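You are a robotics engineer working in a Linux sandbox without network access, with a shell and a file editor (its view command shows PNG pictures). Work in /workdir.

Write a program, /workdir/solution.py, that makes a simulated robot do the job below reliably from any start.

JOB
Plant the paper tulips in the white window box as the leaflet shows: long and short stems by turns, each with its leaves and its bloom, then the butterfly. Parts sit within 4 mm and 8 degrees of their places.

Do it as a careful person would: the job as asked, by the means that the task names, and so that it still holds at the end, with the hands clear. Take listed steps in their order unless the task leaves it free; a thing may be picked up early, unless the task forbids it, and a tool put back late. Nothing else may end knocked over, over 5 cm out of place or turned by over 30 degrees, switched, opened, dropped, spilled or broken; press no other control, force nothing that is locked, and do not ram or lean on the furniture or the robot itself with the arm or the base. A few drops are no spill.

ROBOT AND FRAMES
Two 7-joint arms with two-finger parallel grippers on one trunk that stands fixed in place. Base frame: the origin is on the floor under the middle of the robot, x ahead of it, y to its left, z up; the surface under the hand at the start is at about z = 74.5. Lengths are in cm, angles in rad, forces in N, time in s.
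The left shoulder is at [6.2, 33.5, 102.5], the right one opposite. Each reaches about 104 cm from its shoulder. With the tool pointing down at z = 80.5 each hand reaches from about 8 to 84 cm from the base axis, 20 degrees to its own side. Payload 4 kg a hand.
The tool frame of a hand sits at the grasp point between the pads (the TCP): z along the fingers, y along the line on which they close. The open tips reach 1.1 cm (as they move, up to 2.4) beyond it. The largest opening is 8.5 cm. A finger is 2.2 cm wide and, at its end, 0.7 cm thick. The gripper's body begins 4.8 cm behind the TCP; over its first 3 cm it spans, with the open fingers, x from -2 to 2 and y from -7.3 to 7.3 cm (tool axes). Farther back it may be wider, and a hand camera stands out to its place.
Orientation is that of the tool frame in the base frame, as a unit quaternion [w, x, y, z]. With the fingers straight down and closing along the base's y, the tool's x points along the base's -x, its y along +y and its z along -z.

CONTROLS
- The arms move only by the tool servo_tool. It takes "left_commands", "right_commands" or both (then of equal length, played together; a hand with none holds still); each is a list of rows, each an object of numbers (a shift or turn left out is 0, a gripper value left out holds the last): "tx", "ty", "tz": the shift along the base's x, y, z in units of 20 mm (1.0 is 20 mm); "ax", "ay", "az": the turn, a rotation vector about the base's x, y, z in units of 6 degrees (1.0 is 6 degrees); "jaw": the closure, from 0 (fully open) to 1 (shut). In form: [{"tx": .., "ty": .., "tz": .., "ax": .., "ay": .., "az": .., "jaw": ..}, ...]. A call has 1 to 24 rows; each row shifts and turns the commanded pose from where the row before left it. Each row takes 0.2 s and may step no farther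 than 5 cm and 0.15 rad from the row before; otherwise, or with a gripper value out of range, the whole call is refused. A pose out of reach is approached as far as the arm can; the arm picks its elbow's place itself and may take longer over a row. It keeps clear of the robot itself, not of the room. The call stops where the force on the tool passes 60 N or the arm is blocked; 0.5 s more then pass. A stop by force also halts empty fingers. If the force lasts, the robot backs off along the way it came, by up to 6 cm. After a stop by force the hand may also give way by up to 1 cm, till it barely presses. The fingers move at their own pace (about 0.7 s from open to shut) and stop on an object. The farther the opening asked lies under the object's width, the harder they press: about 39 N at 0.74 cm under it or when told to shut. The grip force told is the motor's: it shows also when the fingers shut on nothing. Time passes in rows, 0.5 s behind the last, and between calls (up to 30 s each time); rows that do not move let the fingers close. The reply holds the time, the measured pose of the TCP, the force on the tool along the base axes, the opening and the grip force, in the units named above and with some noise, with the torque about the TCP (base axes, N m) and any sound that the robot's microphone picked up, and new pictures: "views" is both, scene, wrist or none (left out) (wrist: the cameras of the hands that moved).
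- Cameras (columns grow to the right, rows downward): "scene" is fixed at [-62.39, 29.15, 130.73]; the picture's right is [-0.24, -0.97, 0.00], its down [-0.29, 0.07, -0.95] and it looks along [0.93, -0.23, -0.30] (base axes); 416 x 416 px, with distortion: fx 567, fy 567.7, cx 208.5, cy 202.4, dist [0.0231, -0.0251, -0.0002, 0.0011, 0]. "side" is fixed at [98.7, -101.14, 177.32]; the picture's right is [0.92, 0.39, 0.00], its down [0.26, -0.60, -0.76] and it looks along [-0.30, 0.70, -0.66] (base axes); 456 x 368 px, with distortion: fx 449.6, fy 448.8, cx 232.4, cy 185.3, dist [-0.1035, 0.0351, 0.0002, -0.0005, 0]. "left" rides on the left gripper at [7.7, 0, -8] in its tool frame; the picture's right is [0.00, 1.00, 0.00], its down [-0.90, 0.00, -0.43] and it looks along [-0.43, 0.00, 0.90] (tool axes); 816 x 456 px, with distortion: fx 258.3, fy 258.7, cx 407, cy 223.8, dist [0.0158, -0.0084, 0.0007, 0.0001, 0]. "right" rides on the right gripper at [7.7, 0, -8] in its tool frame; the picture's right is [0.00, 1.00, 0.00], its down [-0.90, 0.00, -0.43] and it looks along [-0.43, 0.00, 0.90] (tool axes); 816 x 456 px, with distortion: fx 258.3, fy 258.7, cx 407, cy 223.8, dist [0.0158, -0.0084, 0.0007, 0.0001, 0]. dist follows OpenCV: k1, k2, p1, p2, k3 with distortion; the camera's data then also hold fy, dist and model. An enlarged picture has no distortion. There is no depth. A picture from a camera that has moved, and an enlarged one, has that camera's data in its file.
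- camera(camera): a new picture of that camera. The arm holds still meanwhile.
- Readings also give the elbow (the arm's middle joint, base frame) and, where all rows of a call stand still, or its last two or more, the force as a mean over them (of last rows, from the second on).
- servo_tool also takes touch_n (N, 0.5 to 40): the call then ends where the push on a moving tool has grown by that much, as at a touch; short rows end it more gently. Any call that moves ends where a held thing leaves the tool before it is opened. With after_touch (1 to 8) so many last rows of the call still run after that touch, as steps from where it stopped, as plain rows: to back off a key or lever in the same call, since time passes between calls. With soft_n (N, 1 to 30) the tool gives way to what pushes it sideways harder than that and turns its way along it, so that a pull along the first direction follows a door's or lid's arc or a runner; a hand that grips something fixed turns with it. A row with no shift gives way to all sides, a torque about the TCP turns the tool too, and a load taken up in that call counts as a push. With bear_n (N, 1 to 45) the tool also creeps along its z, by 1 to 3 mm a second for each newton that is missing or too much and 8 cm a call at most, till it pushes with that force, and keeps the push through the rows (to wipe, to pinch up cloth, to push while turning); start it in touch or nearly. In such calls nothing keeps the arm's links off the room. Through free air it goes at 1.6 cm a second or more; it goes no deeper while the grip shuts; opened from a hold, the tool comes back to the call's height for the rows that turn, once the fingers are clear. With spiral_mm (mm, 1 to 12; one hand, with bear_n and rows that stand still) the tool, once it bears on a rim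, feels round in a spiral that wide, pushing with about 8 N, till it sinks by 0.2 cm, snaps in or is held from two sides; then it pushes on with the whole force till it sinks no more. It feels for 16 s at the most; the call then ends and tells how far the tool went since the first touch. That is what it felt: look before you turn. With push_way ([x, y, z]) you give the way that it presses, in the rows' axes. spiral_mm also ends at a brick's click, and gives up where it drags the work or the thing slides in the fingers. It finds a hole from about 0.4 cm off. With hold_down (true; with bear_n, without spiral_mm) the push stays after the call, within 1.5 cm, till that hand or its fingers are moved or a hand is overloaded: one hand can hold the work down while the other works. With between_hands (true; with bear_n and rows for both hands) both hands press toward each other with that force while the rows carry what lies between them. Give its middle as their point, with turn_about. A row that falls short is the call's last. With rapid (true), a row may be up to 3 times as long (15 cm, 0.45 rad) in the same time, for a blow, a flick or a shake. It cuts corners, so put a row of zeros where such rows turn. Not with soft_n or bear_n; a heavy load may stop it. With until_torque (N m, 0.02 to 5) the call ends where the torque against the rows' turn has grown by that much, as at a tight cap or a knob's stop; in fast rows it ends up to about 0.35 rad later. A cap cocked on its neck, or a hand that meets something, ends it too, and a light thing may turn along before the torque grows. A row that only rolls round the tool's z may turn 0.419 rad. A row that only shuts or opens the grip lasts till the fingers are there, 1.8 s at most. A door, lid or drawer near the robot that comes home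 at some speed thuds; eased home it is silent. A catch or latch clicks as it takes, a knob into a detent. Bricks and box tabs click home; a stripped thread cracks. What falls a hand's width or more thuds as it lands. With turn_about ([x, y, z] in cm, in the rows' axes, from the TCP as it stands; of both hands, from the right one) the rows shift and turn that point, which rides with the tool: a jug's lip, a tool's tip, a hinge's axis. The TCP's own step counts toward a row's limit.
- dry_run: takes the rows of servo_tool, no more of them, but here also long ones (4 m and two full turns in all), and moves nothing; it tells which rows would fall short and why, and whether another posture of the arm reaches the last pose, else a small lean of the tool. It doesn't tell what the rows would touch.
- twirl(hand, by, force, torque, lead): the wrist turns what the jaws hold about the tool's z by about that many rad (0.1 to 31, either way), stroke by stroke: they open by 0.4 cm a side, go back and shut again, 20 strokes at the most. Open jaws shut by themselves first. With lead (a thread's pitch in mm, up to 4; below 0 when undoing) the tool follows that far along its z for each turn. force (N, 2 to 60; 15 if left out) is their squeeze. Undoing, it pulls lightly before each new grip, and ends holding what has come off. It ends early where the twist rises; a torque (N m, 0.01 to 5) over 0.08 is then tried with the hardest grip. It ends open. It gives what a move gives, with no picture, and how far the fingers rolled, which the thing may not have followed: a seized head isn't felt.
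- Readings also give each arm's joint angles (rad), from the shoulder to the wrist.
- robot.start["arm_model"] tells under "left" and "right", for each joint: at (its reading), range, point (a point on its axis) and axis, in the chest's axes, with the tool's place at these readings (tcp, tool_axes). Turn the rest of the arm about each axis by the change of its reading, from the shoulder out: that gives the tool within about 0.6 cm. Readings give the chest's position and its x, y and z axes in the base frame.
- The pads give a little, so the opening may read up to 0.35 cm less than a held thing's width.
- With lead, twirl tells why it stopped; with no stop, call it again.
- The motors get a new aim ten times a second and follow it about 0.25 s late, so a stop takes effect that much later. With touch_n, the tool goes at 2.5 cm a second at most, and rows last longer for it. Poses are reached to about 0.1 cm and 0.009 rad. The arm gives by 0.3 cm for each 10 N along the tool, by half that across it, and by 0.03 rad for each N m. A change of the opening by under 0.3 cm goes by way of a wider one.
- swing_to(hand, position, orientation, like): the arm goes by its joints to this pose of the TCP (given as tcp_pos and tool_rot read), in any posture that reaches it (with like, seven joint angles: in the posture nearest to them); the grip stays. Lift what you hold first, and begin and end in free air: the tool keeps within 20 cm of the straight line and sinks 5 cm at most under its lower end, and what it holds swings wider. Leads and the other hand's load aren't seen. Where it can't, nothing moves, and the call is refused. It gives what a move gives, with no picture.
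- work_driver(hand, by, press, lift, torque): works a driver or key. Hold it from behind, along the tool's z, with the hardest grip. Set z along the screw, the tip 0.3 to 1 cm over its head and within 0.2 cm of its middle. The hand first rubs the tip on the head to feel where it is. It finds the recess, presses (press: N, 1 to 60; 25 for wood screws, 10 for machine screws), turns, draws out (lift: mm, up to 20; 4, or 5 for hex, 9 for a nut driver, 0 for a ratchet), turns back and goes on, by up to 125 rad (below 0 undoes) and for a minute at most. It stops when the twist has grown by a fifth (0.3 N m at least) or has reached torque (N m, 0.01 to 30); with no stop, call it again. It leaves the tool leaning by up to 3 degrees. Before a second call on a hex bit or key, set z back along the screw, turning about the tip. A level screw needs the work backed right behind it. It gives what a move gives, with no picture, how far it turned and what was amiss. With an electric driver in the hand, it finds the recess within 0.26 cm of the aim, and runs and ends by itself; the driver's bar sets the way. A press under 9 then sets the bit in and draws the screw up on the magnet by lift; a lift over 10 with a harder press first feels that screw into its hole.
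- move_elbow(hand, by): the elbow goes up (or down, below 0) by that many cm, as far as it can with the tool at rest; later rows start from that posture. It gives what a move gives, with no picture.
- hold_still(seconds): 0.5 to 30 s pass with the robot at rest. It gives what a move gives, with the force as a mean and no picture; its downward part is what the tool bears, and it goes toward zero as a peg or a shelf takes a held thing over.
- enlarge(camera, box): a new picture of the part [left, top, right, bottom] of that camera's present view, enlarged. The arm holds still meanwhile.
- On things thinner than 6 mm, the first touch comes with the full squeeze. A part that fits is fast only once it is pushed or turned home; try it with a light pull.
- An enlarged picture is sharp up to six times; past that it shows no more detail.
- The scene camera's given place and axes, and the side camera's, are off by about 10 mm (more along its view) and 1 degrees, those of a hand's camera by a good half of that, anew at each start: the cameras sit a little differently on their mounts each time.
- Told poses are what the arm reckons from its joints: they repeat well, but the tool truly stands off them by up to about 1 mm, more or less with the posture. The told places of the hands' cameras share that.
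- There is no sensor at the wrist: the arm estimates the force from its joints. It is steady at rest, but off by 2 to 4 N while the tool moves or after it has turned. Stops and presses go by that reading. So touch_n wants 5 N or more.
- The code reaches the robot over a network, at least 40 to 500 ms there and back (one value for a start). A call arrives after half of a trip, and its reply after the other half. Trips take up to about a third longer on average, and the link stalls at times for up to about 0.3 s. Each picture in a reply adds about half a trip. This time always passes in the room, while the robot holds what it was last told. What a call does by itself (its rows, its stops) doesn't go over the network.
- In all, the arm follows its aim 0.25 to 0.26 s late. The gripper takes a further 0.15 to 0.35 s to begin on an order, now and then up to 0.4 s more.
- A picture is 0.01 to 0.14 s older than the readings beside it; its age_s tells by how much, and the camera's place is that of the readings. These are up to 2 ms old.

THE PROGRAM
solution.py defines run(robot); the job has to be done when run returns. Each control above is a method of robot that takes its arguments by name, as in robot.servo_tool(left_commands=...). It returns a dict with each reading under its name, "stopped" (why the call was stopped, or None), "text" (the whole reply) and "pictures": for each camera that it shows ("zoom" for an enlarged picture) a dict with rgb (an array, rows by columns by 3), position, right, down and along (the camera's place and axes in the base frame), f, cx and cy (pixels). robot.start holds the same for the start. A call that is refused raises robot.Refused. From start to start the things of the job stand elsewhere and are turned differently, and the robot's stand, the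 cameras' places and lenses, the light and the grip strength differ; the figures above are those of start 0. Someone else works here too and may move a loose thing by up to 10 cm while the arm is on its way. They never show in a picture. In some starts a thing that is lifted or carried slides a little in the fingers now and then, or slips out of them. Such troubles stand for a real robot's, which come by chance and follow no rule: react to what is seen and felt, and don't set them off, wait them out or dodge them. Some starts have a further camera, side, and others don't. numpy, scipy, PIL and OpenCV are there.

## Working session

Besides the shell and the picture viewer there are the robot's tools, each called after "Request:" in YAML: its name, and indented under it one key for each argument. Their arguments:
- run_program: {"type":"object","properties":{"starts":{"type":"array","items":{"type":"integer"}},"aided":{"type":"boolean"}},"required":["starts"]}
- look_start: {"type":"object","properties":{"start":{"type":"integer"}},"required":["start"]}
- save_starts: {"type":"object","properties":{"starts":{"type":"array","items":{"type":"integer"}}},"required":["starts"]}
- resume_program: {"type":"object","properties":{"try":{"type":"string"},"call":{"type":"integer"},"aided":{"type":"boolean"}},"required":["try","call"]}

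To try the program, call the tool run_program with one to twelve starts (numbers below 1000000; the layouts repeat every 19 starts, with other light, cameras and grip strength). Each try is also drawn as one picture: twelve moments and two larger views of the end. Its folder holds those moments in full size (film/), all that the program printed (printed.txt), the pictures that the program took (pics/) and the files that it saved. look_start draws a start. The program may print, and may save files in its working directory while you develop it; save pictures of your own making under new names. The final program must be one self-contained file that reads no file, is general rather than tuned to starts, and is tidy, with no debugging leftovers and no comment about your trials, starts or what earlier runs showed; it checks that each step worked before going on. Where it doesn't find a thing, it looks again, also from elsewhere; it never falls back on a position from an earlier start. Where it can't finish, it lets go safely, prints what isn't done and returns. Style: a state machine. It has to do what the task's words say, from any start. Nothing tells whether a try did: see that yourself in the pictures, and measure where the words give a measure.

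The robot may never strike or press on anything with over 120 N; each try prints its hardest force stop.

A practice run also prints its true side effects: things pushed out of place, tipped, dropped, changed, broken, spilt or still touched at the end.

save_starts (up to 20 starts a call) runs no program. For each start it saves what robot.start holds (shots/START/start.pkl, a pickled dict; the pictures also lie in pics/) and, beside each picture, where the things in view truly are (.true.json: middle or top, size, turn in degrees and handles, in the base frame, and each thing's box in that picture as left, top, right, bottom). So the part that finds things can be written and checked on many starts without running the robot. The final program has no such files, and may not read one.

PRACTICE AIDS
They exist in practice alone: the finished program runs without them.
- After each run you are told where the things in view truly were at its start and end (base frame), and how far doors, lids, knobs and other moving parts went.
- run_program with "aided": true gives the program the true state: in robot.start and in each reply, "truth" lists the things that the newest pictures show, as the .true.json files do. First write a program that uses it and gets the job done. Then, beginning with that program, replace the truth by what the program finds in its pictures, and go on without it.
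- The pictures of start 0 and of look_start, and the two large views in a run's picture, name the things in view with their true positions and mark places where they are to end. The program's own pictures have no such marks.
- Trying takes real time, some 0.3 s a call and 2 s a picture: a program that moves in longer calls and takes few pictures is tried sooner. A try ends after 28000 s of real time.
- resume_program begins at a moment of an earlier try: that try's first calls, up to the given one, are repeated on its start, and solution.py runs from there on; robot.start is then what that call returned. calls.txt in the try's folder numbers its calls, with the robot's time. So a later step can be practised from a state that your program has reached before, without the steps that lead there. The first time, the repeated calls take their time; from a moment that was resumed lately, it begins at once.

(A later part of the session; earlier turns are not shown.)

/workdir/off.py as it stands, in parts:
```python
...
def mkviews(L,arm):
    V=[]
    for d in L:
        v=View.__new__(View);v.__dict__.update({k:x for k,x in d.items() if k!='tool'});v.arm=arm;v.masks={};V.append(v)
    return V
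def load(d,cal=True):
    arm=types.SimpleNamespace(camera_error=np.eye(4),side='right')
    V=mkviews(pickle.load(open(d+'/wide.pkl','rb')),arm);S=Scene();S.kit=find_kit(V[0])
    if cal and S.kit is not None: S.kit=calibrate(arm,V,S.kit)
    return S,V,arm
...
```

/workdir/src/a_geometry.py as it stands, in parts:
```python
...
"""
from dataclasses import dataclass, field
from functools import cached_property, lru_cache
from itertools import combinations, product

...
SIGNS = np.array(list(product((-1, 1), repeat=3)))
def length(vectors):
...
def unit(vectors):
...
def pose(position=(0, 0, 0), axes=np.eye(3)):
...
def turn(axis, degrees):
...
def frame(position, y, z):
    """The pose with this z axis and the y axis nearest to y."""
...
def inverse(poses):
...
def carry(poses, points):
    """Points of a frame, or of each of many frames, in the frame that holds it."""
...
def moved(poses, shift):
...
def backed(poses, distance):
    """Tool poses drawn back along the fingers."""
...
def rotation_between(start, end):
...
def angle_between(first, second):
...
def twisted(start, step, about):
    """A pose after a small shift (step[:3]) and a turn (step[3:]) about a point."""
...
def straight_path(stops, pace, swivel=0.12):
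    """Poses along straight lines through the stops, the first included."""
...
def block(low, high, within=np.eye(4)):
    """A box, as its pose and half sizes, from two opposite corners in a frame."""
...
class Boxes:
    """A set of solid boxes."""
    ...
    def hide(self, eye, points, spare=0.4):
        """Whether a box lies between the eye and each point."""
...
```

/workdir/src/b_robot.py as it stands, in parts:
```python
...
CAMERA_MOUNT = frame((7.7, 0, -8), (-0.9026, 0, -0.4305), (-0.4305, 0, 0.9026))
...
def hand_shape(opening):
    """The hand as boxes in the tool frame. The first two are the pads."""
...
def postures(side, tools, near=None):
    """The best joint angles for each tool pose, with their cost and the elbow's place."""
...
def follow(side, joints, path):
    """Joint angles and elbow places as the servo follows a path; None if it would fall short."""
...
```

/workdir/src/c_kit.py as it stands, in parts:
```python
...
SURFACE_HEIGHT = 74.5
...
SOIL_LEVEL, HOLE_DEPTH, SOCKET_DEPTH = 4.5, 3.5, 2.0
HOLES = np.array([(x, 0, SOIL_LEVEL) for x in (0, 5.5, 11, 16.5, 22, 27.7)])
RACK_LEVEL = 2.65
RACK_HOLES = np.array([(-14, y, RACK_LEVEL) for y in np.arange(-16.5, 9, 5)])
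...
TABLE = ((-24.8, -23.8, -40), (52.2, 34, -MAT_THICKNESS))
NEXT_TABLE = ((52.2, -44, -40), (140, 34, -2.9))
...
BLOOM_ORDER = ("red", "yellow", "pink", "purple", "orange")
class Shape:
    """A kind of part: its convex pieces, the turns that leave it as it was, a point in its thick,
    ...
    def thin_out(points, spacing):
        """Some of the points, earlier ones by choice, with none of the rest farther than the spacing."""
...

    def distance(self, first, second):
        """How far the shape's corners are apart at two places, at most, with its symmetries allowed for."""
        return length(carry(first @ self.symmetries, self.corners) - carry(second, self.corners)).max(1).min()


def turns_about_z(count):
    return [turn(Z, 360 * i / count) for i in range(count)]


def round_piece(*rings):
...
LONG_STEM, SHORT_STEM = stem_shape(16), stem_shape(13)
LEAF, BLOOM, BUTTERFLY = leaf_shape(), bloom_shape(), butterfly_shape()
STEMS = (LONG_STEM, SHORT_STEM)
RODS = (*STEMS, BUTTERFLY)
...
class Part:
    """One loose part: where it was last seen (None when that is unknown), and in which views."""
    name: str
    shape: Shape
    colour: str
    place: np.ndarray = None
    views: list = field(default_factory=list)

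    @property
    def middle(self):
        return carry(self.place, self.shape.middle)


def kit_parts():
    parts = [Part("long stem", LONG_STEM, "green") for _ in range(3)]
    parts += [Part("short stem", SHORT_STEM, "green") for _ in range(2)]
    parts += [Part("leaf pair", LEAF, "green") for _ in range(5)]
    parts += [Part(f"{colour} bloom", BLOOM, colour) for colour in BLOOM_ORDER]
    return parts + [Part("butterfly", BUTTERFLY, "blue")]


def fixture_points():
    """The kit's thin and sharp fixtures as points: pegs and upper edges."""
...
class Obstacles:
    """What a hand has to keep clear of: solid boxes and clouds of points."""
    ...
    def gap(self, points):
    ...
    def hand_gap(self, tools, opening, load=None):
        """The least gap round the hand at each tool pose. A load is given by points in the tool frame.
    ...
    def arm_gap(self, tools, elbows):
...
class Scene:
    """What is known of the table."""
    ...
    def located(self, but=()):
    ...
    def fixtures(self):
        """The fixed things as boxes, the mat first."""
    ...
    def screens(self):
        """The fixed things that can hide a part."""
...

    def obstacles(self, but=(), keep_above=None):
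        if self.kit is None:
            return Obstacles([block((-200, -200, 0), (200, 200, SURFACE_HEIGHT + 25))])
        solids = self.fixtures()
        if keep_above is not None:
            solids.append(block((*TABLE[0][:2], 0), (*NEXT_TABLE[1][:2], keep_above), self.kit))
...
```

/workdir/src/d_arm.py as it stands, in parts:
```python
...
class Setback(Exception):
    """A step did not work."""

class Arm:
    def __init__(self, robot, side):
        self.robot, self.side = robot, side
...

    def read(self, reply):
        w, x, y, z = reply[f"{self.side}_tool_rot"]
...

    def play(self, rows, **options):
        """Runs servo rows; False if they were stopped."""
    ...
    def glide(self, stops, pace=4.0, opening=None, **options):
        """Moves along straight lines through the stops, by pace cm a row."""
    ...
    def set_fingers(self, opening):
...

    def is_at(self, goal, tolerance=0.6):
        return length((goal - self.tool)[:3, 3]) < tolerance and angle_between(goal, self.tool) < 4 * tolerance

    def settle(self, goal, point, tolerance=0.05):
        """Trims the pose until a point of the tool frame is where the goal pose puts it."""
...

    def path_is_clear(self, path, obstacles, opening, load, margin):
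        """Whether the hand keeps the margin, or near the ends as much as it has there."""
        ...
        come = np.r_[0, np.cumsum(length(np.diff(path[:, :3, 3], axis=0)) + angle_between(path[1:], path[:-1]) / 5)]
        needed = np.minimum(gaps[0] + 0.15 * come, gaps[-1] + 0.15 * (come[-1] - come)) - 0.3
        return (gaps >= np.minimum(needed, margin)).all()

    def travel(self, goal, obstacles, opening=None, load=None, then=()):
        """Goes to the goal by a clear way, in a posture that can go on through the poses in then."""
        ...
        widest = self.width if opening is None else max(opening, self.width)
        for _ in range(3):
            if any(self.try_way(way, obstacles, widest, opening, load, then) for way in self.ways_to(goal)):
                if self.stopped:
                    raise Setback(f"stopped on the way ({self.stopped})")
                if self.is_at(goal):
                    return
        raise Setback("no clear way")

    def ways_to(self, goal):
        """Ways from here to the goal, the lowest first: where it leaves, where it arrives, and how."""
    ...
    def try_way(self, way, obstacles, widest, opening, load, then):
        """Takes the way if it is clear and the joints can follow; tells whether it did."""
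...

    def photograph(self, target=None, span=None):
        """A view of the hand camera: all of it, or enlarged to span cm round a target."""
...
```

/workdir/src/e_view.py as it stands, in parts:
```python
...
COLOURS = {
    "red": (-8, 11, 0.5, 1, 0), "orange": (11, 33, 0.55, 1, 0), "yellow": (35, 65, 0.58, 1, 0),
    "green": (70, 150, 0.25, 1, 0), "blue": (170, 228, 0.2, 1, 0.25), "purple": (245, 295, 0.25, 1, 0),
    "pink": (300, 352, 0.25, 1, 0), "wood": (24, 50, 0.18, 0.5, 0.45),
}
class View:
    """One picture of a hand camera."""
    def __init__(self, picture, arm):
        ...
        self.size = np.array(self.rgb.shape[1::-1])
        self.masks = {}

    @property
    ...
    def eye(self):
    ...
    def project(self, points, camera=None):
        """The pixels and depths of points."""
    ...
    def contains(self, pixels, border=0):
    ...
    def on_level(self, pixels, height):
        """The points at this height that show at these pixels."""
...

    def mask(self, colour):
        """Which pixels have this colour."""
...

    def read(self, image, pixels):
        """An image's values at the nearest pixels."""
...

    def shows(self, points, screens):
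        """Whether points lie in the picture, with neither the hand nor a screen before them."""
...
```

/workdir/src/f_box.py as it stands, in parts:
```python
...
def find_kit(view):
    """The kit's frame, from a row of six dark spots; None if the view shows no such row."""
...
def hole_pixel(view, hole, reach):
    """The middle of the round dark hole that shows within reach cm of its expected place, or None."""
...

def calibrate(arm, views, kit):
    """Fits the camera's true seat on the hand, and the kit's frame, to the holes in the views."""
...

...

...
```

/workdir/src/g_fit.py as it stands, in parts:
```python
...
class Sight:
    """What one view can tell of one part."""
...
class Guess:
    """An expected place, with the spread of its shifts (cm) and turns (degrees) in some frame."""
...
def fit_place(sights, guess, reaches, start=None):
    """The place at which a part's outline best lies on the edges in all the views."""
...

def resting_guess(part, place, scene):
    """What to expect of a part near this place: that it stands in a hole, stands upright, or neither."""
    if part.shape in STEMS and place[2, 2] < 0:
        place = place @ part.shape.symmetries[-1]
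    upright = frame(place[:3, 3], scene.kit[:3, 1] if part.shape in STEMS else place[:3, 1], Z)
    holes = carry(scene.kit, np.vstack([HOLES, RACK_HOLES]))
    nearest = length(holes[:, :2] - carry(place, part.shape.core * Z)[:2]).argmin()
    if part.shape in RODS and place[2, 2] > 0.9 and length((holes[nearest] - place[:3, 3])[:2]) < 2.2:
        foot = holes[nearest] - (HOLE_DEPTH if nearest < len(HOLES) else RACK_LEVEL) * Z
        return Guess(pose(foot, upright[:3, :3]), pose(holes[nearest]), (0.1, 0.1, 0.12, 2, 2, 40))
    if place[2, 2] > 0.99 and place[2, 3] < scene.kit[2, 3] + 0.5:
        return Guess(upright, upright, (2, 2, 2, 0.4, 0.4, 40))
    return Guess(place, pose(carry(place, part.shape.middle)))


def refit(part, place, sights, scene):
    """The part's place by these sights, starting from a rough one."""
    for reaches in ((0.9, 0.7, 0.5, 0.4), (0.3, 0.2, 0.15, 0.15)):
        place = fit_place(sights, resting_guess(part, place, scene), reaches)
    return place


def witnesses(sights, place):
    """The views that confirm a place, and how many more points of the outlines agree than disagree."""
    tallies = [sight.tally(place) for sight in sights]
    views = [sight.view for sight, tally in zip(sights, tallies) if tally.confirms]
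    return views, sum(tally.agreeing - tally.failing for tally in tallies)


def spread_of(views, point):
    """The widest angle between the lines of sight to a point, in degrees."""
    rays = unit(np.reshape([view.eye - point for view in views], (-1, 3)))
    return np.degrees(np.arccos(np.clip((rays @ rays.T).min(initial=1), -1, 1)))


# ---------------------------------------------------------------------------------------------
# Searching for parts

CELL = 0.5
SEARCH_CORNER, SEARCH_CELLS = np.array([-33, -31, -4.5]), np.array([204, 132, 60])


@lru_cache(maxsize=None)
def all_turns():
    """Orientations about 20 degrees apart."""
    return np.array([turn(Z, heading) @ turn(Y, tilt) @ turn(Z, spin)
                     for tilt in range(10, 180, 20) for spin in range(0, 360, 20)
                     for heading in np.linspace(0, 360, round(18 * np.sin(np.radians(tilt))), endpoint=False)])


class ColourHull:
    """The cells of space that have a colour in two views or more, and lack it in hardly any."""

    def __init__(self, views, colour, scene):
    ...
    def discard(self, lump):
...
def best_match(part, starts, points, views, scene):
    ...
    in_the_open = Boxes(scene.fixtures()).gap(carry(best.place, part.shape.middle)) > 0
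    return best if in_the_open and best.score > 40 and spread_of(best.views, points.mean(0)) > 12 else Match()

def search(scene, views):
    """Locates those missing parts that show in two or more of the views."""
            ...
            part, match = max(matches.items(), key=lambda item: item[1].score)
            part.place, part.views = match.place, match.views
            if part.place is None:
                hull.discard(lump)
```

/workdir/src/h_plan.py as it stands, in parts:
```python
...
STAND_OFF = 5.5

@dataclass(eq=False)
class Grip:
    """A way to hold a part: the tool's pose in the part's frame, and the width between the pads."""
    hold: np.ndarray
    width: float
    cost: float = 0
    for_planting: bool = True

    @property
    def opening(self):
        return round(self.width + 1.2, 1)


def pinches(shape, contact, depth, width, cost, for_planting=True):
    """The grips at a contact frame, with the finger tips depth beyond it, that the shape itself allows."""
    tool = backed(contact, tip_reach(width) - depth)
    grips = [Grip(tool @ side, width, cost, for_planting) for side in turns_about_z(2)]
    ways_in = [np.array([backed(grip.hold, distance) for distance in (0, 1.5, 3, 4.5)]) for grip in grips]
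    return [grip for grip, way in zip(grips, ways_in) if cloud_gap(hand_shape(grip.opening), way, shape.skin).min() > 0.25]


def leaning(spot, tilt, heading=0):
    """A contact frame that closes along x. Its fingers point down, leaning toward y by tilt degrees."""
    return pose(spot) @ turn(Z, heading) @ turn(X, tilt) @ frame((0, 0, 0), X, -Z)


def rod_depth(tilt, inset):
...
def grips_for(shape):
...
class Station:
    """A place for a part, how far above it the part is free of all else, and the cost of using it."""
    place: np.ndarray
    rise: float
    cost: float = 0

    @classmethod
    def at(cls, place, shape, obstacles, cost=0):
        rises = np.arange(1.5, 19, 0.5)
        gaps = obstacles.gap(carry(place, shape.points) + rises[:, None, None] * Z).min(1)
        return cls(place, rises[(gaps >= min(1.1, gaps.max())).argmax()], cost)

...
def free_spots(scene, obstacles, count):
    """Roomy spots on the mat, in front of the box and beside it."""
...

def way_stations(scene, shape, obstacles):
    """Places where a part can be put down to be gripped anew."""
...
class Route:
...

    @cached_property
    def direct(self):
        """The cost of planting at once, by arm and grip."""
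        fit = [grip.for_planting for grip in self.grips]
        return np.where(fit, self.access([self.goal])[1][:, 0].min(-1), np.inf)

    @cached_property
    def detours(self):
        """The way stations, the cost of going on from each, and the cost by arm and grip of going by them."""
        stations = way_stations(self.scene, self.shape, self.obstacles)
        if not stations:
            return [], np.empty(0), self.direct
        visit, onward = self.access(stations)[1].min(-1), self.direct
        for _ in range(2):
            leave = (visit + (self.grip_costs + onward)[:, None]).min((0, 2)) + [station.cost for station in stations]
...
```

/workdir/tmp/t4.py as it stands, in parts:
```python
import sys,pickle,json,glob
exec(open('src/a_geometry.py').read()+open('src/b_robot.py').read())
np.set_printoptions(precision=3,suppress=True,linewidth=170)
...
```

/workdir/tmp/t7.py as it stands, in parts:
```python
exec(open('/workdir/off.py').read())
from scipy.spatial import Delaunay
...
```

View /workdir/start0/pics/000_side.png

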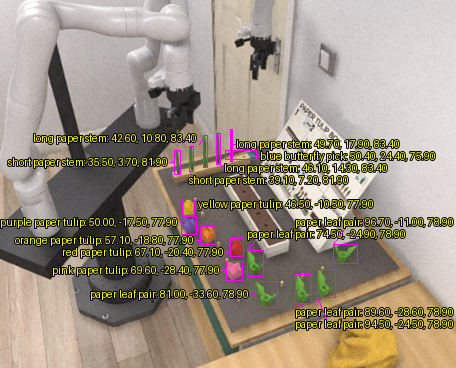

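View /workdir/start0/pics/000_right.png

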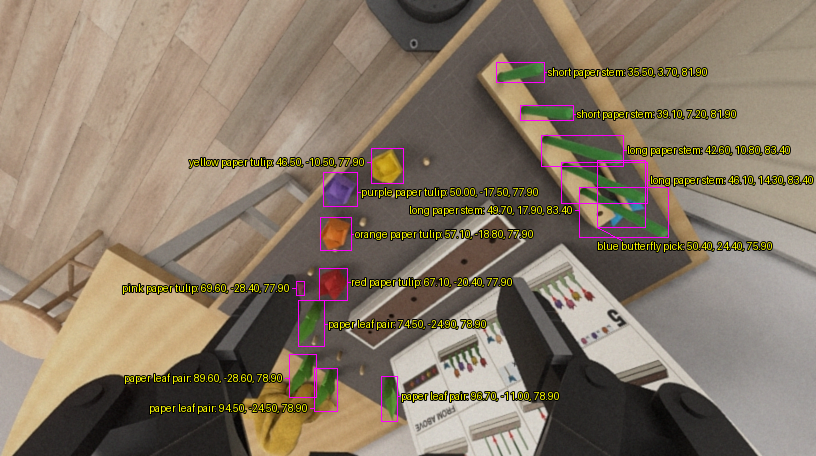

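```bash
cd /workdir; ls runs; ls runs/011_start1* | head -30; cat mont.py; cat t2.py; python - <<'E'
import pickle
d=pickle.load(open('shots/0/start.pkl','rb'))
print(d.keys())
print(d['pictures'].keys(), {k:(v.shape if hasattr(v,'shape') else v) for k,v in d['pictures']['right'].items()})
E
```

```text
002_start9
003_start9
004_start9
005_start9
006_start9
007_start9
008_start0
008_start9
009_start9
010_start0
010_start3
011_start1
011_start10
011_start13
011_start14
011_start16
011_start17
011_start2
011_start7
011_start8
011_start9
runs/011_start1:
calls.txt
film
film.png
pics
printed.txt
solution.py
wide.pkl
zoom.pkl

runs/011_start10:
calls.txt
film
film.png
pics
printed.txt
solution.py
wide.pkl

runs/011_start13:
calls.txt
film
film.png
pics
printed.txt
solution.py
wide.pkl
zoom.pkl

runs/011_start14:
import sys,cv2,numpy as np
# usage: mont.py out cols scale [r] files
out,cols,sc=sys.argv[1],int(sys.argv[2]),float(sys.argv[3]);fs=sys.argv[4:]
rot=fs[0]=='r'
if rot: fs=fs[1:]
ims=[]
for f in fs:
    im=cv2.imread(f)
    if rot: im=im[::-1,::-1].copy()
    im=cv2.resize(im,None,fx=sc,fy=sc,interpolation=cv2.INTER_AREA if sc<1 else cv2.INTER_CUBIC)
    cv2.putText(im,f.split('/')[-1][:-4],(3,14),0,.5,(0,255,255),1);ims.append(im)
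H=max(i.shape[0] for i in ims);W=max(i.shape[1] for i in ims)
rows=(len(ims)+cols-1)//cols
M=np.zeros((rows*H,cols*W,3),np.uint8)
for k,i in enumerate(ims): M[k//cols*H:k//cols*H+i.shape[0],k%cols*W:k%cols*W+i.shape[1]]=i
cv2.imwrite(out,M)
exec(open('off.py').read())
import resource
for d in RUNS[int(sys.argv[1])::2]:
    S,V,arm=load(d);s=num(d);TP=true_parts(s)
    off=S.kit@inverse(true_kit(s));t0=time.process_time()
    search(S,V)
    print(d,round(time.process_time()-t0,1),'missing',[p.name for p in S.missing()],resource.getrusage(0).ru_maxrss//1024)
    out=[]
    for p in S.located():
        c=carry(p.place,(p.shape.corners.min(0)+p.shape.corners.max(0))/2)
        q=min((q for q in TP if q.shape is p.shape),key=lambda q:length(carry(off,q.t['centre'])-c))
        e=length(carry(off,q.t['centre'])-c);tl=np.degrees(np.arccos(p.place[2,2]))
        if e>.2 or q.place is None or len(p.views)<4 or q.shape.distance(p.place,off@q.place)>.35: print('   ',p.name,round(e,2),'tilt',round(tl),q.t['tilt'],len(p.views),'low %.2f'%carry(inverse(S.kit)@p.place,p.shape.corners)[:,2].min())
    pickle.dump((S.kit,[p.place for p in S.parts]),open(f'tmp/found{s}.pkl','wb'))
dict_keys(['stopped', 'text', 'time', 'left_tcp_pos', 'left_tool_rot', 'left_wrist_force', 'left_moment', 'left_grip_width', 'left_gripper_force', 'left_joint angles', 'left_elbow', 'right_tcp_pos', 'right_tool_rot', 'right_wrist_force', 'right_moment', 'right_grip_width', 'right_gripper_force', 'right_joint angles', 'right_elbow', 'chest position', 'chest axes', 'pictures', 'arm_model'])
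dict_keys(['scene', 'right', 'left', 'side']) {'position': (3,), 'right': (3,), 'down': (3,), 'along': (3,), 'f': 258.3, 'cx': 407.0, 'cy': 223.8, 'fy': 258.7, 'dist': (5,), 'model': 'radial', 'age_s': 0.027, 'rgb': (456, 816, 3)}
```

```bash
cd /workdir; head -12 runs/011_start1/printed.txt | cut -c1-200; head -12 runs/011_start2/printed.txt | cut -c1-200; head -14 runs/011_start1/calls.txt | cut -c1-200; python - <<'E'
exec(open('off.py').read())
for s in (0,1,2,3):
    d=pickle.load(open(f'shots/{s}/start.pkl','rb'))
    for side in ('right','left'):
        a=Arm(types.SimpleNamespace(start=d),side);p=d['pictures'][side]
        T=frame(p['position'],p['down'],p['along']);E=inverse(a.tool)@T
        print(s,side,E[:3,3].round(3).tolist(),np.degrees(rotation_between(CAMERA_MOUNT,E)),p['f'],p['cx'],p['cy'],p['rgb'].shape)
E
```

```text
kit (array([60.73,  8.38, 75.4 ]), np.float64(-44.774780854112706)) [816 453] 242.6 [406.9 222.7]
-10 [-10.18  -5.11  39.42] [ 1.2   0.45  0.4   1.41  0.07  0.93 -0.56] [ 7.6  -0.05 -8.04] 0.03
-10 [ -0.99 -18.13  36.08] [-0.56  0.65 -1.11  1.93 -0.43  0.45  1.44] [ 7.68 -0.09 -8.04] 0.04
8 [ 7.95 -5.09 39.43] [ 0.1   0.56 -0.44  1.25 -0.03  1.    0.63] [ 7.66 -0.09 -8.05] 0.03
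8 [ 16.94 -18.08  36.05] [-0.7   0.92 -1.15  1.51 -0.04  0.83  1.31] [ 7.69 -0.11 -8.06] 0.03
26 [26.01 -5.04 39.48] [-0.14  0.88 -0.68  0.73  0.19  1.32  0.78] [ 7.61 -0.11 -7.92] 0.03
26 [ 19.17 -19.5   35.89] [-0.11  0.33 -0.37  2.07 -0.01 -0.12  0.16] [ 7.64  0.04 -8.07] 0.03
44 [ 40.75 -12.09  38.58] [-0.27  0.71 -0.45  1.14  0.1   0.72  0.31] [ 7.64 -0.02 -8.01] 0.04
44 [28.09 -6.35 36.09] [ 0.92  0.98  0.95  1.06  0.05  0.9  -1.16] [ 7.62  0.03 -8.04] 0.03
kit [60.5   8.96 75.34] -45.0707982549806 [-0.25  0.28 -0.26] [ 0.2  -0.08  0.24]
kit (array([56.84, 12.54, 75.4 ]), np.float64(-44.95780318868667)) [816 453] 242.6 [406.9 222.7]
-10 [-10.13  -5.04  39.47] [ 1.17  0.47  0.18  1.34  0.23  0.99 -0.77] [ 7.68 -0.09 -7.99] 0.04
-10 [ -0.92 -18.02  36.09] [-0.5   0.65 -1.23  2.02 -0.26  0.28  1.18] [ 7.74 -0.01 -8.  ] 0.05
8 [ 7.95 -4.96 39.51] [ 0.15  0.53 -0.51  1.33  0.05  0.95  0.47] [ 7.75 -0.1  -8.05] 0.03
8 [ 11.99 -20.26  36.  ] [-0.7   0.55 -1.1   2.06 -0.73  0.24  1.54] [ 7.72 -0.07 -7.95] 0.05
26 [25.91 -4.9  39.43] [ 0.21  0.59 -0.04  1.14 -0.2   1.02  0.53] [ 7.77 -0.08 -8.07] 0.03
26 [ 19.2  -19.37  36.11] [ 0.12  0.26 -0.27  2.15 -0.44 -0.17  0.47] [ 7.76 -0.06 -7.98] 0.03
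44 [ 40.63 -12.04  38.78] [-0.01  0.57 -0.05  1.34 -0.28  0.63  0.49] [ 7.74 -0.06 -8.01] 0.03
44 [28.28 -6.35 36.01] [ 1.11  1.09  1.29  1.12 -0.32  0.96 -0.99] [ 7.71 -0.07 -8.06] 0.03
kit [57.06 12.55 75.38] -44.97318141740706 [ 0.52  0.34 -0.4 ] [ 0.57 -0.09  0.37]
1 1.2 s servo_tool
2 2.2 s servo_tool
3 4.4 s servo_tool
4 9.2 s servo_tool
5 9.3 s enlarge
6 11.7 s servo_tool
7 11.7 s enlarge
8 14.9 s servo_tool
9 15.0 s enlarge
10 16.6 s servo_tool
11 16.6 s enlarge
12 18.3 s servo_tool
13 18.4 s enlarge
14 18.5 s enlarge
0 right [7.69, 0.05, -8.04] [ 0.02 -0.01 -0.08] 258.3 407.0 223.8 (456, 816, 3)
0 left [7.656, -0.095, -7.965] [-0.03 -0.04 -0.06] 258.3 407.0 223.8 (456, 816, 3)
1 right [7.79, -0.03, -8.07] [ 0.04 -0.03  0.  ] 258.3 407.0 223.8 (456, 816, 3)
1 left [7.634, 0.065, -7.975] [ 0.07 -0.    0.05] 258.3 407.0 223.8 (456, 816, 3)
2 right [7.726, 0.041, -8.034] [ 0.08 -0.03 -0.05] 258.3 407.0 223.8 (456, 816, 3)
2 left [7.67, -0.05, -7.98] [ 0.03 -0.04 -0.02] 258.3 407.0 223.8 (456, 816, 3)
3 right [7.68, 0.05, -8.02] [ 0.04  0.01 -0.01] 258.3 407.0 223.8 (456, 816, 3)
3 left [7.64, -0.07, -7.97] [ 0.05  0.01 -0.03] 258.3 407.0 223.8 (456, 816, 3)
```

```bash
cd /workdir; python - <<'E'
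import re
def sub(f,a,b,n=1):
    s=open(f).read();assert s.count(a)>=1,(f,a);open(f,'w').write(s.replace(a,b) if n==0 else s.replace(a,b,n))
def cut(f,a,b,new):
    s=open(f).read();i=s.index(a);j=s.index(b,i) if b else len(s);open(f,'w').write(s[:i]+new+s[j:])
sub('src/a_geometry.py','from dataclasses import','from collections import Counter\nfrom dataclasses import')
# kit
f='src/c_kit.py'
cut(f,'    def distance(self, first, second):','\n\ndef turns_about_z','''    def distance(self, first, second):
        """How far the shape's corners are apart at two places, at most, with its symmetries allowed for."""
        return length(carry(first @ self.symmetries, self.corners) - carry(second, self.corners)).max(1).min()

    def most_like(self, place, other):
        """Of the poses that put the shape at this place, the one that is turned most like the other."""
        alike = place @ self.symmetries
        return alike[angle_between(alike, other).argmin()]
''')
cut(f,'@dataclass(eq=False)\nclass Part','\n\ndef kit_parts','''@dataclass(eq=False)
class Part:
    """One loose part: its place (None when that is unknown), and the sights that bear it out."""
    name: str
    shape: Shape
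    colour: str
    place: np.ndarray = None
    sights: list = field(default_factory=list)
    doubted: bool = False

    @property
    def middle(self):
        return carry(self.place, self.shape.middle)

    @property
    def points(self):
        return carry(self.place, self.shape.points)

    def keep(self, sight):
        """Adds a sight, and beyond six drops the one that tells least."""
        self.sights.append(sight)
        if len(self.sights) > 6:
            rays = np.array([sight.view.eye - self.middle for sight in self.sights])
            apart = length(unit(rays)[:, None] - unit(rays)) + 9 * np.eye(len(rays))
            del self.sights[(apart.min(1) / length(rays))[:-1].argmin()]
''')
cut(f,'    def obstacles(self, but=()',None,'''    def obstacles(self, but=(), keep_above=None, more=()):
        if self.kit is None:
            return Obstacles([block((-200, -200, 0), (200, 200, SURFACE_HEIGHT + 25))])
        solids = self.fixtures()
        if keep_above is not None:
            solids.append(block((TABLE[0][0] - 8, -50, -60), (*NEXT_TABLE[1][:2], keep_above), self.kit))
        return Obstacles(solids, [carry(self.kit, fixture_points()), *(part.points for part in self.located(but)), *more])

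    def mouth(self, part, place):
        """The upper end of the hole or stem that a part at this place is in or on, or None."""
        ends = list(carry(self.kit, np.vstack([HOLES, RACK_HOLES])))
        if part.shape not in RODS:
            ends = [carry(stem.place, 2 * stem.shape.core) for stem in self.located() if stem.shape in STEMS]
        ends = [end for end in ends if length((end - place[:3, 3])[:2]) < 0.9 and end[2] > place[2, 3] > self.kit[2, 3] - 0.5]
        return ends[0] if ends and place[2, 2] > 0.95 else None
''')
# arm
f='src/d_arm.py'
sub(f,'''class Arm:''','''class NoWay(Setback):
    """The hand finds no clear way to a pose."""


class Arm:''')
sub(f,'''    def read(self, reply):''','''    @property
    def reluctance(self):
        """The cost of using this arm. The right one does the work wherever it can."""
        return 0 if self.side == "right" else 2 if self.calibrated else 5

    @property
    def lowest(self):
        return carry(self.tool, hand_shape(round(self.width, 1)).corners)[:, 2].min()

    def read(self, reply):''')
sub(f,'''    def is_at(self''','''    def sink(self, height, pace, touch):
        """Goes straight down until the TCP is at this height; False if it touches something first."""
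        return self.tool[2, 3] < height + 0.03 or self.glide([moved(self.tool, (height - self.tool[2, 3]) * Z)], pace, touch_n=touch)

    def withdraw(self, shift, obstacles):
        """Shifts the hand as far as the way is clear and the joints can follow."""
        path = straight_path([self.tool, moved(self.tool, shift)], 1.5)
        while len(path) > 1 and not (self.path_is_clear(path, obstacles, self.width, None, 0.5, 0)
                                     and follow(self.side, self.joints, path)):
            path = path[:-1]
        if len(path) > 1:
            self.glide([path[-1]], pace=2.0)

    def is_at(self''')
sub(f,'def path_is_clear(self, path, obstacles, opening, load, margin):','def path_is_clear(self, path, obstacles, opening, load, margin, growth=0.15):')
sub(f,'gaps[0] + 0.15 * come, gaps[-1] + 0.15 * (come[-1] - come)) - 0.3','gaps[0] + growth * come, max(gaps[-1], 0.5) + growth * (come[-1] - come)) - 0.3')
sub(f,'''        for _ in range(3):
            if any(self.try_way(way, obstacles, widest, opening, load, then) for way in self.ways_to(goal)):
                if self.stopped:
                    raise Setback(f"stopped on the way ({self.stopped})")
                if self.is_at(goal):
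                    return
        raise Setback("no clear way")''','''        for _ in range(3):
            if not any(self.try_way(way, obstacles, widest, opening, load, then) for way in self.ways_to(goal)):
                break
            if self.stopped:
                raise Setback(f"stopped on the way ({self.stopped})")
            if self.is_at(goal):
                return
        raise NoWay("no clear way")''')
cut(f,'    def photograph(',None,'''    def photograph(self, points=None):
        """A view of the hand camera: all of it, or enlarged round some points."""
        whole = np.array([816, 456])
        half, middle = whole / 2, whole / 2
        if points is not None:
            local = carry(inverse(self.tool @ CAMERA_MOUNT @ self.camera_error), points)
            pixels = middle + 258 * local[:, :2] / np.maximum(local[:, 2:], 2)
            half = half * np.clip(((np.ptp(pixels, axis=0) + 36) / whole).max(), 0.18, 1)
            middle = np.clip((pixels.min(0) + pixels.max(0)) / 2, half, whole - half)
        box = np.round([*(middle - half), *(middle + half)]).astype(int).tolist()
        return View(self.robot.enlarge(camera=self.side, box=box)["pictures"]["zoom"], self)


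''')
# view
f='src/e_view.py'
sub(f,"        self.masks = {}\n","")
cut(f,'    def mask(self, colour):','    def read(self','''    @cached_property
    def colours(self):
        """An image with one bit for each of the colours."""
        smooth = cv2.GaussianBlur(self.rgb.astype(np.float32) / 255, (0, 0), 0.5)
        hue, saturation, value = cv2.split(cv2.cvtColor(smooth, cv2.COLOR_RGB2HSV))
        masks = [((hue - first) % 360 < last - first) & (saturation > palest) & (saturation <= fullest) & (value > darkest)
                 for first, last, palest, fullest, darkest in COLOURS.values()]
        return np.packbits(masks, axis=0, bitorder="little")[0] * (saturation * value > 0.06)

    def mask(self, colour):
        """Which pixels have this colour."""
        return self.colours & (1 << list(COLOURS).index(colour)) > 0

''')
s=open(f).read();open(f,'w').write(s.rstrip()+'\n\n\n')
# box
f='src/f_box.py'
cut(f,'def calibrate(',None,'''def calibrate(arm, views, kit, holes, kit_is_known):
    """Fits the camera's true seat on the hand to the holes in the views. Returns the kit's frame, fitted too."""
    def unpack(values):
        place = twisted(kit, np.r_[values[6:9], 0, 0, values[9]], kit[:3, 3])
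        return twisted(np.eye(4), values[:6], np.zeros(3)), place

    def misses(values):
        error, place = unpack(values)
        result = [values / np.r_[[0.6] * 3, [0.012] * 3, kit_spread, [0.03] * 3 * len(views)]]
        for view, slack, found in zip(views, values[10:].reshape(-1, 3), sightings):
            camera = moved(view.told @ error, slack)
            result += [(view.project(carry(place, hole), camera)[0] - pixel) / 0.25 for hole, pixel in found]
        return np.concatenate(result)

    kit_spread = (0.04, 0.04, 0.04, 0.001) if kit_is_known else (3, 3, 0.15, 0.1)
    values, place = np.zeros(10 + 3 * len(views)), kit
    for reach in (2.0, 0.8, 0.4):
        pixels = [[(hole, hole_pixel(view, carry(place, hole), reach)) for hole in holes] for view in views]
        sightings = [[(hole, pixel) for hole, pixel in row if pixel is not None] for row in pixels]
        sightings = [found if len(found) >= 3 else [] for found in sightings]
        if sum(map(bool, sightings)) < 4:
            raise Setback("too few views of the holes")
        fit = least_squares(misses, values, loss="soft_l1", f_scale=1.5)
        values = fit.x
        arm.camera_error, place = unpack(values)
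    if np.median(np.abs(fit.fun[len(values):])) > 2:
        arm.camera_error = np.eye(4)
        raise Setback("the views of the holes disagree")
    arm.calibrated = True
    return kit if kit_is_known else place


''')
# fit
f='src/g_fit.py'
cut(f,'def resting_guess(','def refit(','''def resting_guess(part, place, scene):
    """What to expect of a part near this place: that it is in a hole, on a stem, upright on a table, or none of these."""
    if part.shape in STEMS and place[2, 2] < 0:
        place = place @ part.shape.symmetries[-1]
    upright = frame(place[:3, 3], scene.kit[:3, 1] if part.shape in STEMS else place[:3, 1], Z)
    height = place[2, 3] - scene.kit[2, 3]
    holes = carry(scene.kit, np.vstack([HOLES, RACK_HOLES]))
    nearest = length(holes[:, :2] - carry(place, part.shape.core * Z)[:2]).argmin()
    if part.shape in RODS and place[2, 2] > 0.9 and length((holes[nearest] - place[:3, 3])[:2]) < 2.2:
        foot = holes[nearest] - (HOLE_DEPTH if nearest < len(HOLES) else RACK_LEVEL) * Z
        return Guess(pose(foot, upright[:3, :3]), pose(holes[nearest]), (0.1, 0.1, 0.15, 2, 2, 40))
    mouth = scene.mouth(part, place)
    if mouth is not None and height > SOIL_LEVEL - 1:
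        on_stem = mouth - SOCKET_DEPTH * Z if part.shape is BLOOM else holes[nearest]
        on_stem = pose((*on_stem[:2], place[2, 3]), upright[:3, :3])
        return Guess(on_stem, on_stem, (0.08, 0.08, 1, 2, 2, 40))
    if place[2, 2] > 0.99 and abs(height) < 0.5:
        return Guess(moved(upright, -height * Z), pose(place[:3, 3]), (2, 2, 0.12, 0.4, 0.4, 40))
    if place[2, 2] > 0.99 and height < 0:
        return Guess(upright, upright, (2, 2, 2, 0.4, 0.4, 40))
    return Guess(place, pose(carry(place, part.shape.middle)))


''')
cut(f,'def witnesses(','# -----','''def witnesses(sights, place):
    """The sights that confirm a place, and how many more points of the outlines agree than disagree."""
    tallies = [sight.tally(place) for sight in sights]
    confirming = [sight for sight, tally in zip(sights, tallies) if tally.confirms]
    return confirming, sum(tally.agreeing - tally.failing for tally in tallies)


def spread_of(sights, point):
    """The widest angle between the lines of sight to a point, in degrees."""
    rays = unit(np.reshape([sight.view.eye - point for sight in sights], (-1, 3)))
    return np.degrees(np.arccos(np.clip((rays @ rays.T).min(initial=1), -1, 1)))


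def fit_held(view, part, scene):
    """The place of the part in the fingers, which it may have slid or swung in; None if the view refutes it."""
    sight, pads = Sight(view, part, part.place, scene), backed(view.tool, -1.3)
    firm = Guess(part.place, pads, (0.12, 0.15, 0.12, 1.5, 2, 1.5))
    loose = Guess(part.place, pads, (1, 0.15, 1, 3, 20, 3))
    places = [fit_place([sight], firm, (0.6, 0.4, 0.3, 0.2, 0.15, 0.15))]
    for slide, swing in product((0, 0.8, 1.8), (0, -10, 10, -25, 25, -45, 45)):
        start = twisted(part.place, np.r_[-slide * Z, np.radians(swing) * pads[:3, 1]], pads[:3, 3])
        places.append(fit_place([sight], loose, (0.9, 0.7, 0.5, 0.3, 0.2, 0.15, 0.15), start))
    tallies = [sight.tally(place, 0.02) for place in places]
    scores = np.array([tally.agreeing - tally.failing for tally in tallies], float)
    scores[0] += 4 + 0.03 * tallies[0].agreeing
    best = places[scores.argmax()]
    tally = sight.tally(best)
    return best if tally.confirms else None if sight.tally(part.place, 0.2).refutes else part.place


''')
sub(f,'    views: list = field(default_factory=list)\n\n\ndef match_from','    sights: list = field(default_factory=list)\n\n\ndef match_from')
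sub(f,'spread_of(best.views,','spread_of(best.sights,')
sub(f,'            part.place, part.views = match.place, match.views\n','            part.place, part.sights = match.place, match.sights\n')
s=open(f).read();open(f,'w').write(s.rstrip()+'\n\n\n')
# plan
f='src/h_plan.py'
sub(f,'''    """A place for a part, how far above it the part is free of all else, and the cost of using it."""
    place: np.ndarray
    rise: float
    cost: float = 0
''','''    """A place for a part, how far above it the part is free of all else, and the cost of using it."""
    place: np.ndarray
    rise: float
    cost: float = 0

    @property
    def arrival(self):
        """Where the part is let go: a little above its place if it is to lie, which leaves the hand room."""
        return self if self.place[2, 2] > 0.99 else Station(moved(self.place, 0.9 * Z), max(self.rise - 0.9, 1), self.cost)
''')
cut(f,'def way_stations(',None,'''def way_stations(scene, shape, obstacles, last_hole):
    """Places where a part can be put down to be gripped anew."""
    places = []
    if shape in RODS:
        feet = [*(RACK_HOLES[[0, 2, 5]] - RACK_LEVEL * Z), *([HOLES[-1] - HOLE_DEPTH * Z] * last_hole)]
        spins = turns_about_z(24 if shape is BUTTERFLY else 1)
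        places += [(pose(foot) @ spin, 1.5) for foot in feet for spin in spins]
    for spot, (number, rest) in product(free_spots(scene, obstacles, 5), enumerate(shape.rests)):
        if number or shape not in RODS:
            resting = moved(rest, -carry(rest, shape.middle) * (1, 1, 0) - carry(rest, shape.corners)[:, 2].min() * Z)
            places += [(pose(spot) @ spin @ resting, 3 if number else 0) for spin in turns_about_z(8 if number else 12)]
    stations = []
    for place, cost in places:
        points = carry(scene.kit @ place, shape.points)
        above = points[points[:, 2] > scene.kit[2, 3] + (SOIL_LEVEL + 1 if place[2, 2] > 0.99 and shape in RODS else 0.8)]
        if min(obstacles.gap(above).min(initial=9), obstacles.tree.query(points)[0].min()) > 0.7:
            stations.append(Station.at(scene.kit @ place, shape, obstacles, 4 + cost))
    return stations


@dataclass
class Pick:
    cost: float
    arm: Arm
    tool: np.ndarray
    grip: Grip
    station: Station


class Route:
    """The ways to bring a part to a goal: at once, or with stops to grip it anew. With no goal, out of the way."""

    UNKNOWN = 30

    def __init__(self, scene, arms, part, goal=None, obstacles=None):
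        self.scene, self.arms, self.part, self.shape = scene, arms, part, part.shape
        self.obstacles, self.grips = obstacles or scene.obstacles(but=[part]), grips_for(part.shape)
        self.goal = None if goal is None else Station.at(goal, self.shape, self.obstacles)
        self.grip_costs = np.array([[grip.cost + arm.reluctance for grip in self.grips] for arm in arms])

    def access(self, stations, grips=None, arms=None):
        return access(arms or self.arms, self.shape, stations, grips or self.grips, self.obstacles)

    @cached_property
    def direct(self):
        """The cost of planting at once, by arm and grip."""
        if self.goal is None:
            return np.full(self.grip_costs.shape, np.inf)
        return np.where([grip.for_planting for grip in self.grips], self.access([self.goal])[1][:, 0].min(-1), np.inf)

    @cached_property
    def detours(self):
        """The way stations, the cost of going on from each, and the cost by arm and grip of going by them."""
        stations = way_stations(self.scene, self.shape, self.obstacles, self.shape is BUTTERFLY and bool(self.goal))
        if not stations:
            return [], np.empty(0), self.direct
        arrivals, onward = [station.arrival for station in stations], self.direct
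        arrive, depart = self.access(arrivals)[1].min(-1), self.access(stations)[1].min(-1)
        for _ in range(2):
            leave = (depart + (self.grip_costs + onward * 1.0 if self.goal else self.grip_costs)[:, None]).min((0, 2))
            leave = np.minimum(leave, self.UNKNOWN) + [station.cost for station in stations]
            onward = np.minimum(self.direct, (arrive + leave[:, None]).min(1))
        return arrivals, leave, onward

    def picks(self, roundabout):
        """The ways to pick the part up, best first."""
        station = Station.at(self.part.place, self.shape, self.obstacles)
        tools, cost = self.access([station])
        cost = cost[:, 0] + self.grip_costs[..., None]
        total = cost + (self.detours[2] if roundabout and np.isfinite(cost).any() else self.direct)[..., None]
        best = np.unravel_index(np.argsort(total, axis=None)[:min(np.isfinite(total).sum(), 12)], total.shape)
        return [Pick(total[a, g, s], self.arms[a], tools[0, g, s], self.grips[g], station) for a, g, s in zip(*best)]

    def drops(self, arm, grip):
        """The stations to put the held part at, each with a tool pose, best first."""
        def options(stations, onward, count):
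            tools, cost = self.access(stations, [grip], [arm])
            total = cost[0, :, 0] + np.c_[onward] + angle_between(tools[:, 0], arm.tool) / 200
            best = np.unravel_index(np.argsort(total, axis=None)[:min(np.isfinite(total).sum(), count)], total.shape)
            return [(stations[i], tools[i, 0, s]) for i, s in zip(*best)]

        if self.goal and grip.for_planting:
            yield from options([self.goal], [0], 6)
        if self.detours[0]:
            yield from options(*self.detours[:2], 8)


def part_above(scene, part, place, least_height):
    """A part, with its lowest point over a height, that is in the way straight above this one at a place; or None."""
    points = carry(place, part.shape.points)
    for other in scene.located(but=[part]):
        if (other.shape not in STEMS or part.shape in RODS) and other.points[:, 2].min() > least_height:
            apart = other.points[:, None] - points
            if ((length(apart[..., :2]) < 0.4) & (apart[..., 2] > 0)).any():
                return other
    return None


# ---------------------------------------------------------------------------------------------
# The leaflet's steps


@dataclass(eq=False)
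class Task:
    """A part of this name at this place in the kit's frame, on the stem that another task plants."""
    name: str
    shape: Shape
    hole: int
    place: np.ndarray
    stem: "Task" = None

    def errors(self, part, scene):
        """How far a part is from this task's place, in cm and in degrees."""
        goal = scene.kit @ self.place
        place = self.shape.most_like(part.place, goal)
        angle = np.degrees(np.arccos(min(place[2, 2], 1))) if self.shape in STEMS else angle_between(place, goal)
        return length(carry(place, self.shape.middle) - carry(goal, self.shape.middle)), angle

    def doer(self, scene):
        """The part that sits in this task's place, or None."""
        for part in scene.located():
            if part.name == self.name and np.less(self.errors(part, scene), (0.36, 6.5)).all():
                return part
        return None


def leaflet():
    """The tasks in their order: long stems, short stems, leaves, blooms, and the butterfly."""
    feet = [pose(hole - HOLE_DEPTH * Z) for hole in HOLES]
    stems = {hole: Task("long stem", LONG_STEM, hole, feet[hole]) for hole in (0, 2, 4)}
    stems.update({hole: Task("short stem", SHORT_STEM, hole, feet[hole]) for hole in (1, 3)})
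    leaves = [Task("leaf pair", LEAF, hole, pose(HOLES[hole]), stems[hole]) for hole in range(5)]
    blooms = [Task(f"{BLOOM_ORDER[hole]} bloom", BLOOM, hole,
                   moved(feet[hole], 2 * stems[hole].shape.core - SOCKET_DEPTH * Z), stems[hole]) for hole in (1, 3, 0, 2, 4)]
    return [*stems.values(), *leaves, *blooms, Task("butterfly", BUTTERFLY, 5, feet[5] @ turn(Z, 180))]


TASKS = leaflet()


''')
sub(f,'(self.grip_costs + onward * 1.0 if self.goal else self.grip_costs)','(self.grip_costs + (onward if self.goal else 0))')
E
cat > src/i_watch.py <<'E'
# ---------------------------------------------------------------------------------------------
# Watching the table

SAFE_HEIGHT = 18


def looking_at(target, distance, heading, dip):
    """The tool pose whose camera sees the target, above the fingers, from a distance, by heading and dip."""
    camera = turn(Z, heading) @ turn(Y, dip) @ frame(-distance * X, -Z, X) @ turn(X, -12)
    return moved(camera, target) @ inverse(CAMERA_MOUNT)


def sightlines(tools, opening, points, screens):
    """The ways from the camera at each tool pose to each point, and how well the point would show, up to 1."""
    cameras = tools @ CAMERA_MOUNT
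    local, rays = carry(inverse(cameras), points), points - cameras[:, None, :3, 3]
    framed = (np.abs(local[..., :2]) < local[..., 2:] * (1.25, 0.72)).all(-1)
    hand = hand_shape(round(opening, 1))
    for row, tool, camera in zip(framed, tools, cameras):
        row &= ~hand.hide(CAMERA_MOUNT[:3, 3], carry(inverse(tool), points)) & ~screens.hide(camera[:3, 3], points)
    return unit(rays), framed * np.clip((62 - length(rays)) / 32, 0, 1)


def vantages(arm, points, earlier, scene):
    """Tool poses for a view of the points, the one that adds most to the earlier views first."""
    options = product(Shape.thin_out(points, 14), (30, 38), range(0, 360, 24), (45, 60, 75, 90))
    tools = np.array([looking_at(*option) for option in options])
    _, strain, elbows = postures(arm.side, tools)
    obstacles = scene.obstacles(keep_above=SAFE_HEIGHT)
    usable = np.isfinite(strain)
    usable[usable] = obstacles.hand_gap(tools[usable], arm.width) > 2.5
    usable[usable] = obstacles.arm_gap(tools[usable], elbows[usable]) > 3
    if not usable.any():
        return []
    tools, strain = tools[usable], strain[usable]
    rays, gain = sightlines(tools, arm.width, points, scene.screens())
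    for view in earlier:
        old_rays, seen = sightlines(view.tool[None], view.opening, points, scene.screens())
        gain *= (1 - seen * np.exp(-(length(rays - old_rays) / 0.45) ** 2)) * 0.55 ** seen
        gain *= 1 - 0.4 * np.exp(-(angle_between(tools, view.tool)[:, None] / 30) ** 2)
    merit = gain.sum(1) / (gain.sum(1).max() + 1e-9) - strain / 8 - angle_between(tools, arm.tool) / 1200
    return list(tools[np.argsort(-merit)[:10]])


def look(arm, scene, held=None):
    """Takes a view. The parts that it shows in their places keep it; those that it shows gone are doubted."""
    view = arm.photograph()
    for part in scene.located(but=[held]):
        if view.contains(view.project(part.middle)[0], -40) and length(part.middle - view.eye) < 50:
            sight = Sight(view, part, part.place, scene)
            tally = sight.tally(part.place, 0.2)
            if tally.confirms:
                part.keep(sight)
            elif tally.refutes:
                part.doubted = True
    return view


def tour(arm, scene, points, count, earlier=()):
    """The earlier views, and so many more of the points from above all parts."""
    views = list(earlier)
    arm.withdraw(max(scene.kit[2, 3] + SAFE_HEIGHT + 1 - arm.lowest, 0) * Z, scene.obstacles())
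    for _ in range(count):
        obstacles = scene.obstacles(keep_above=min(SAFE_HEIGHT, arm.lowest - scene.kit[2, 3] - 1.5))
        for tool in vantages(arm, points, views, scene):
            try:
                arm.travel(tool, obstacles)
            except NoWay:
                continue
            views.append(look(arm, scene))
            break
    return views


def table_points(scene):
    """Points all over the table and its neighbour's near end, and on the rack."""
    points = [(x, y, 2) for x in range(-22, 66, 6) for y in range(-21, 28, 6)]
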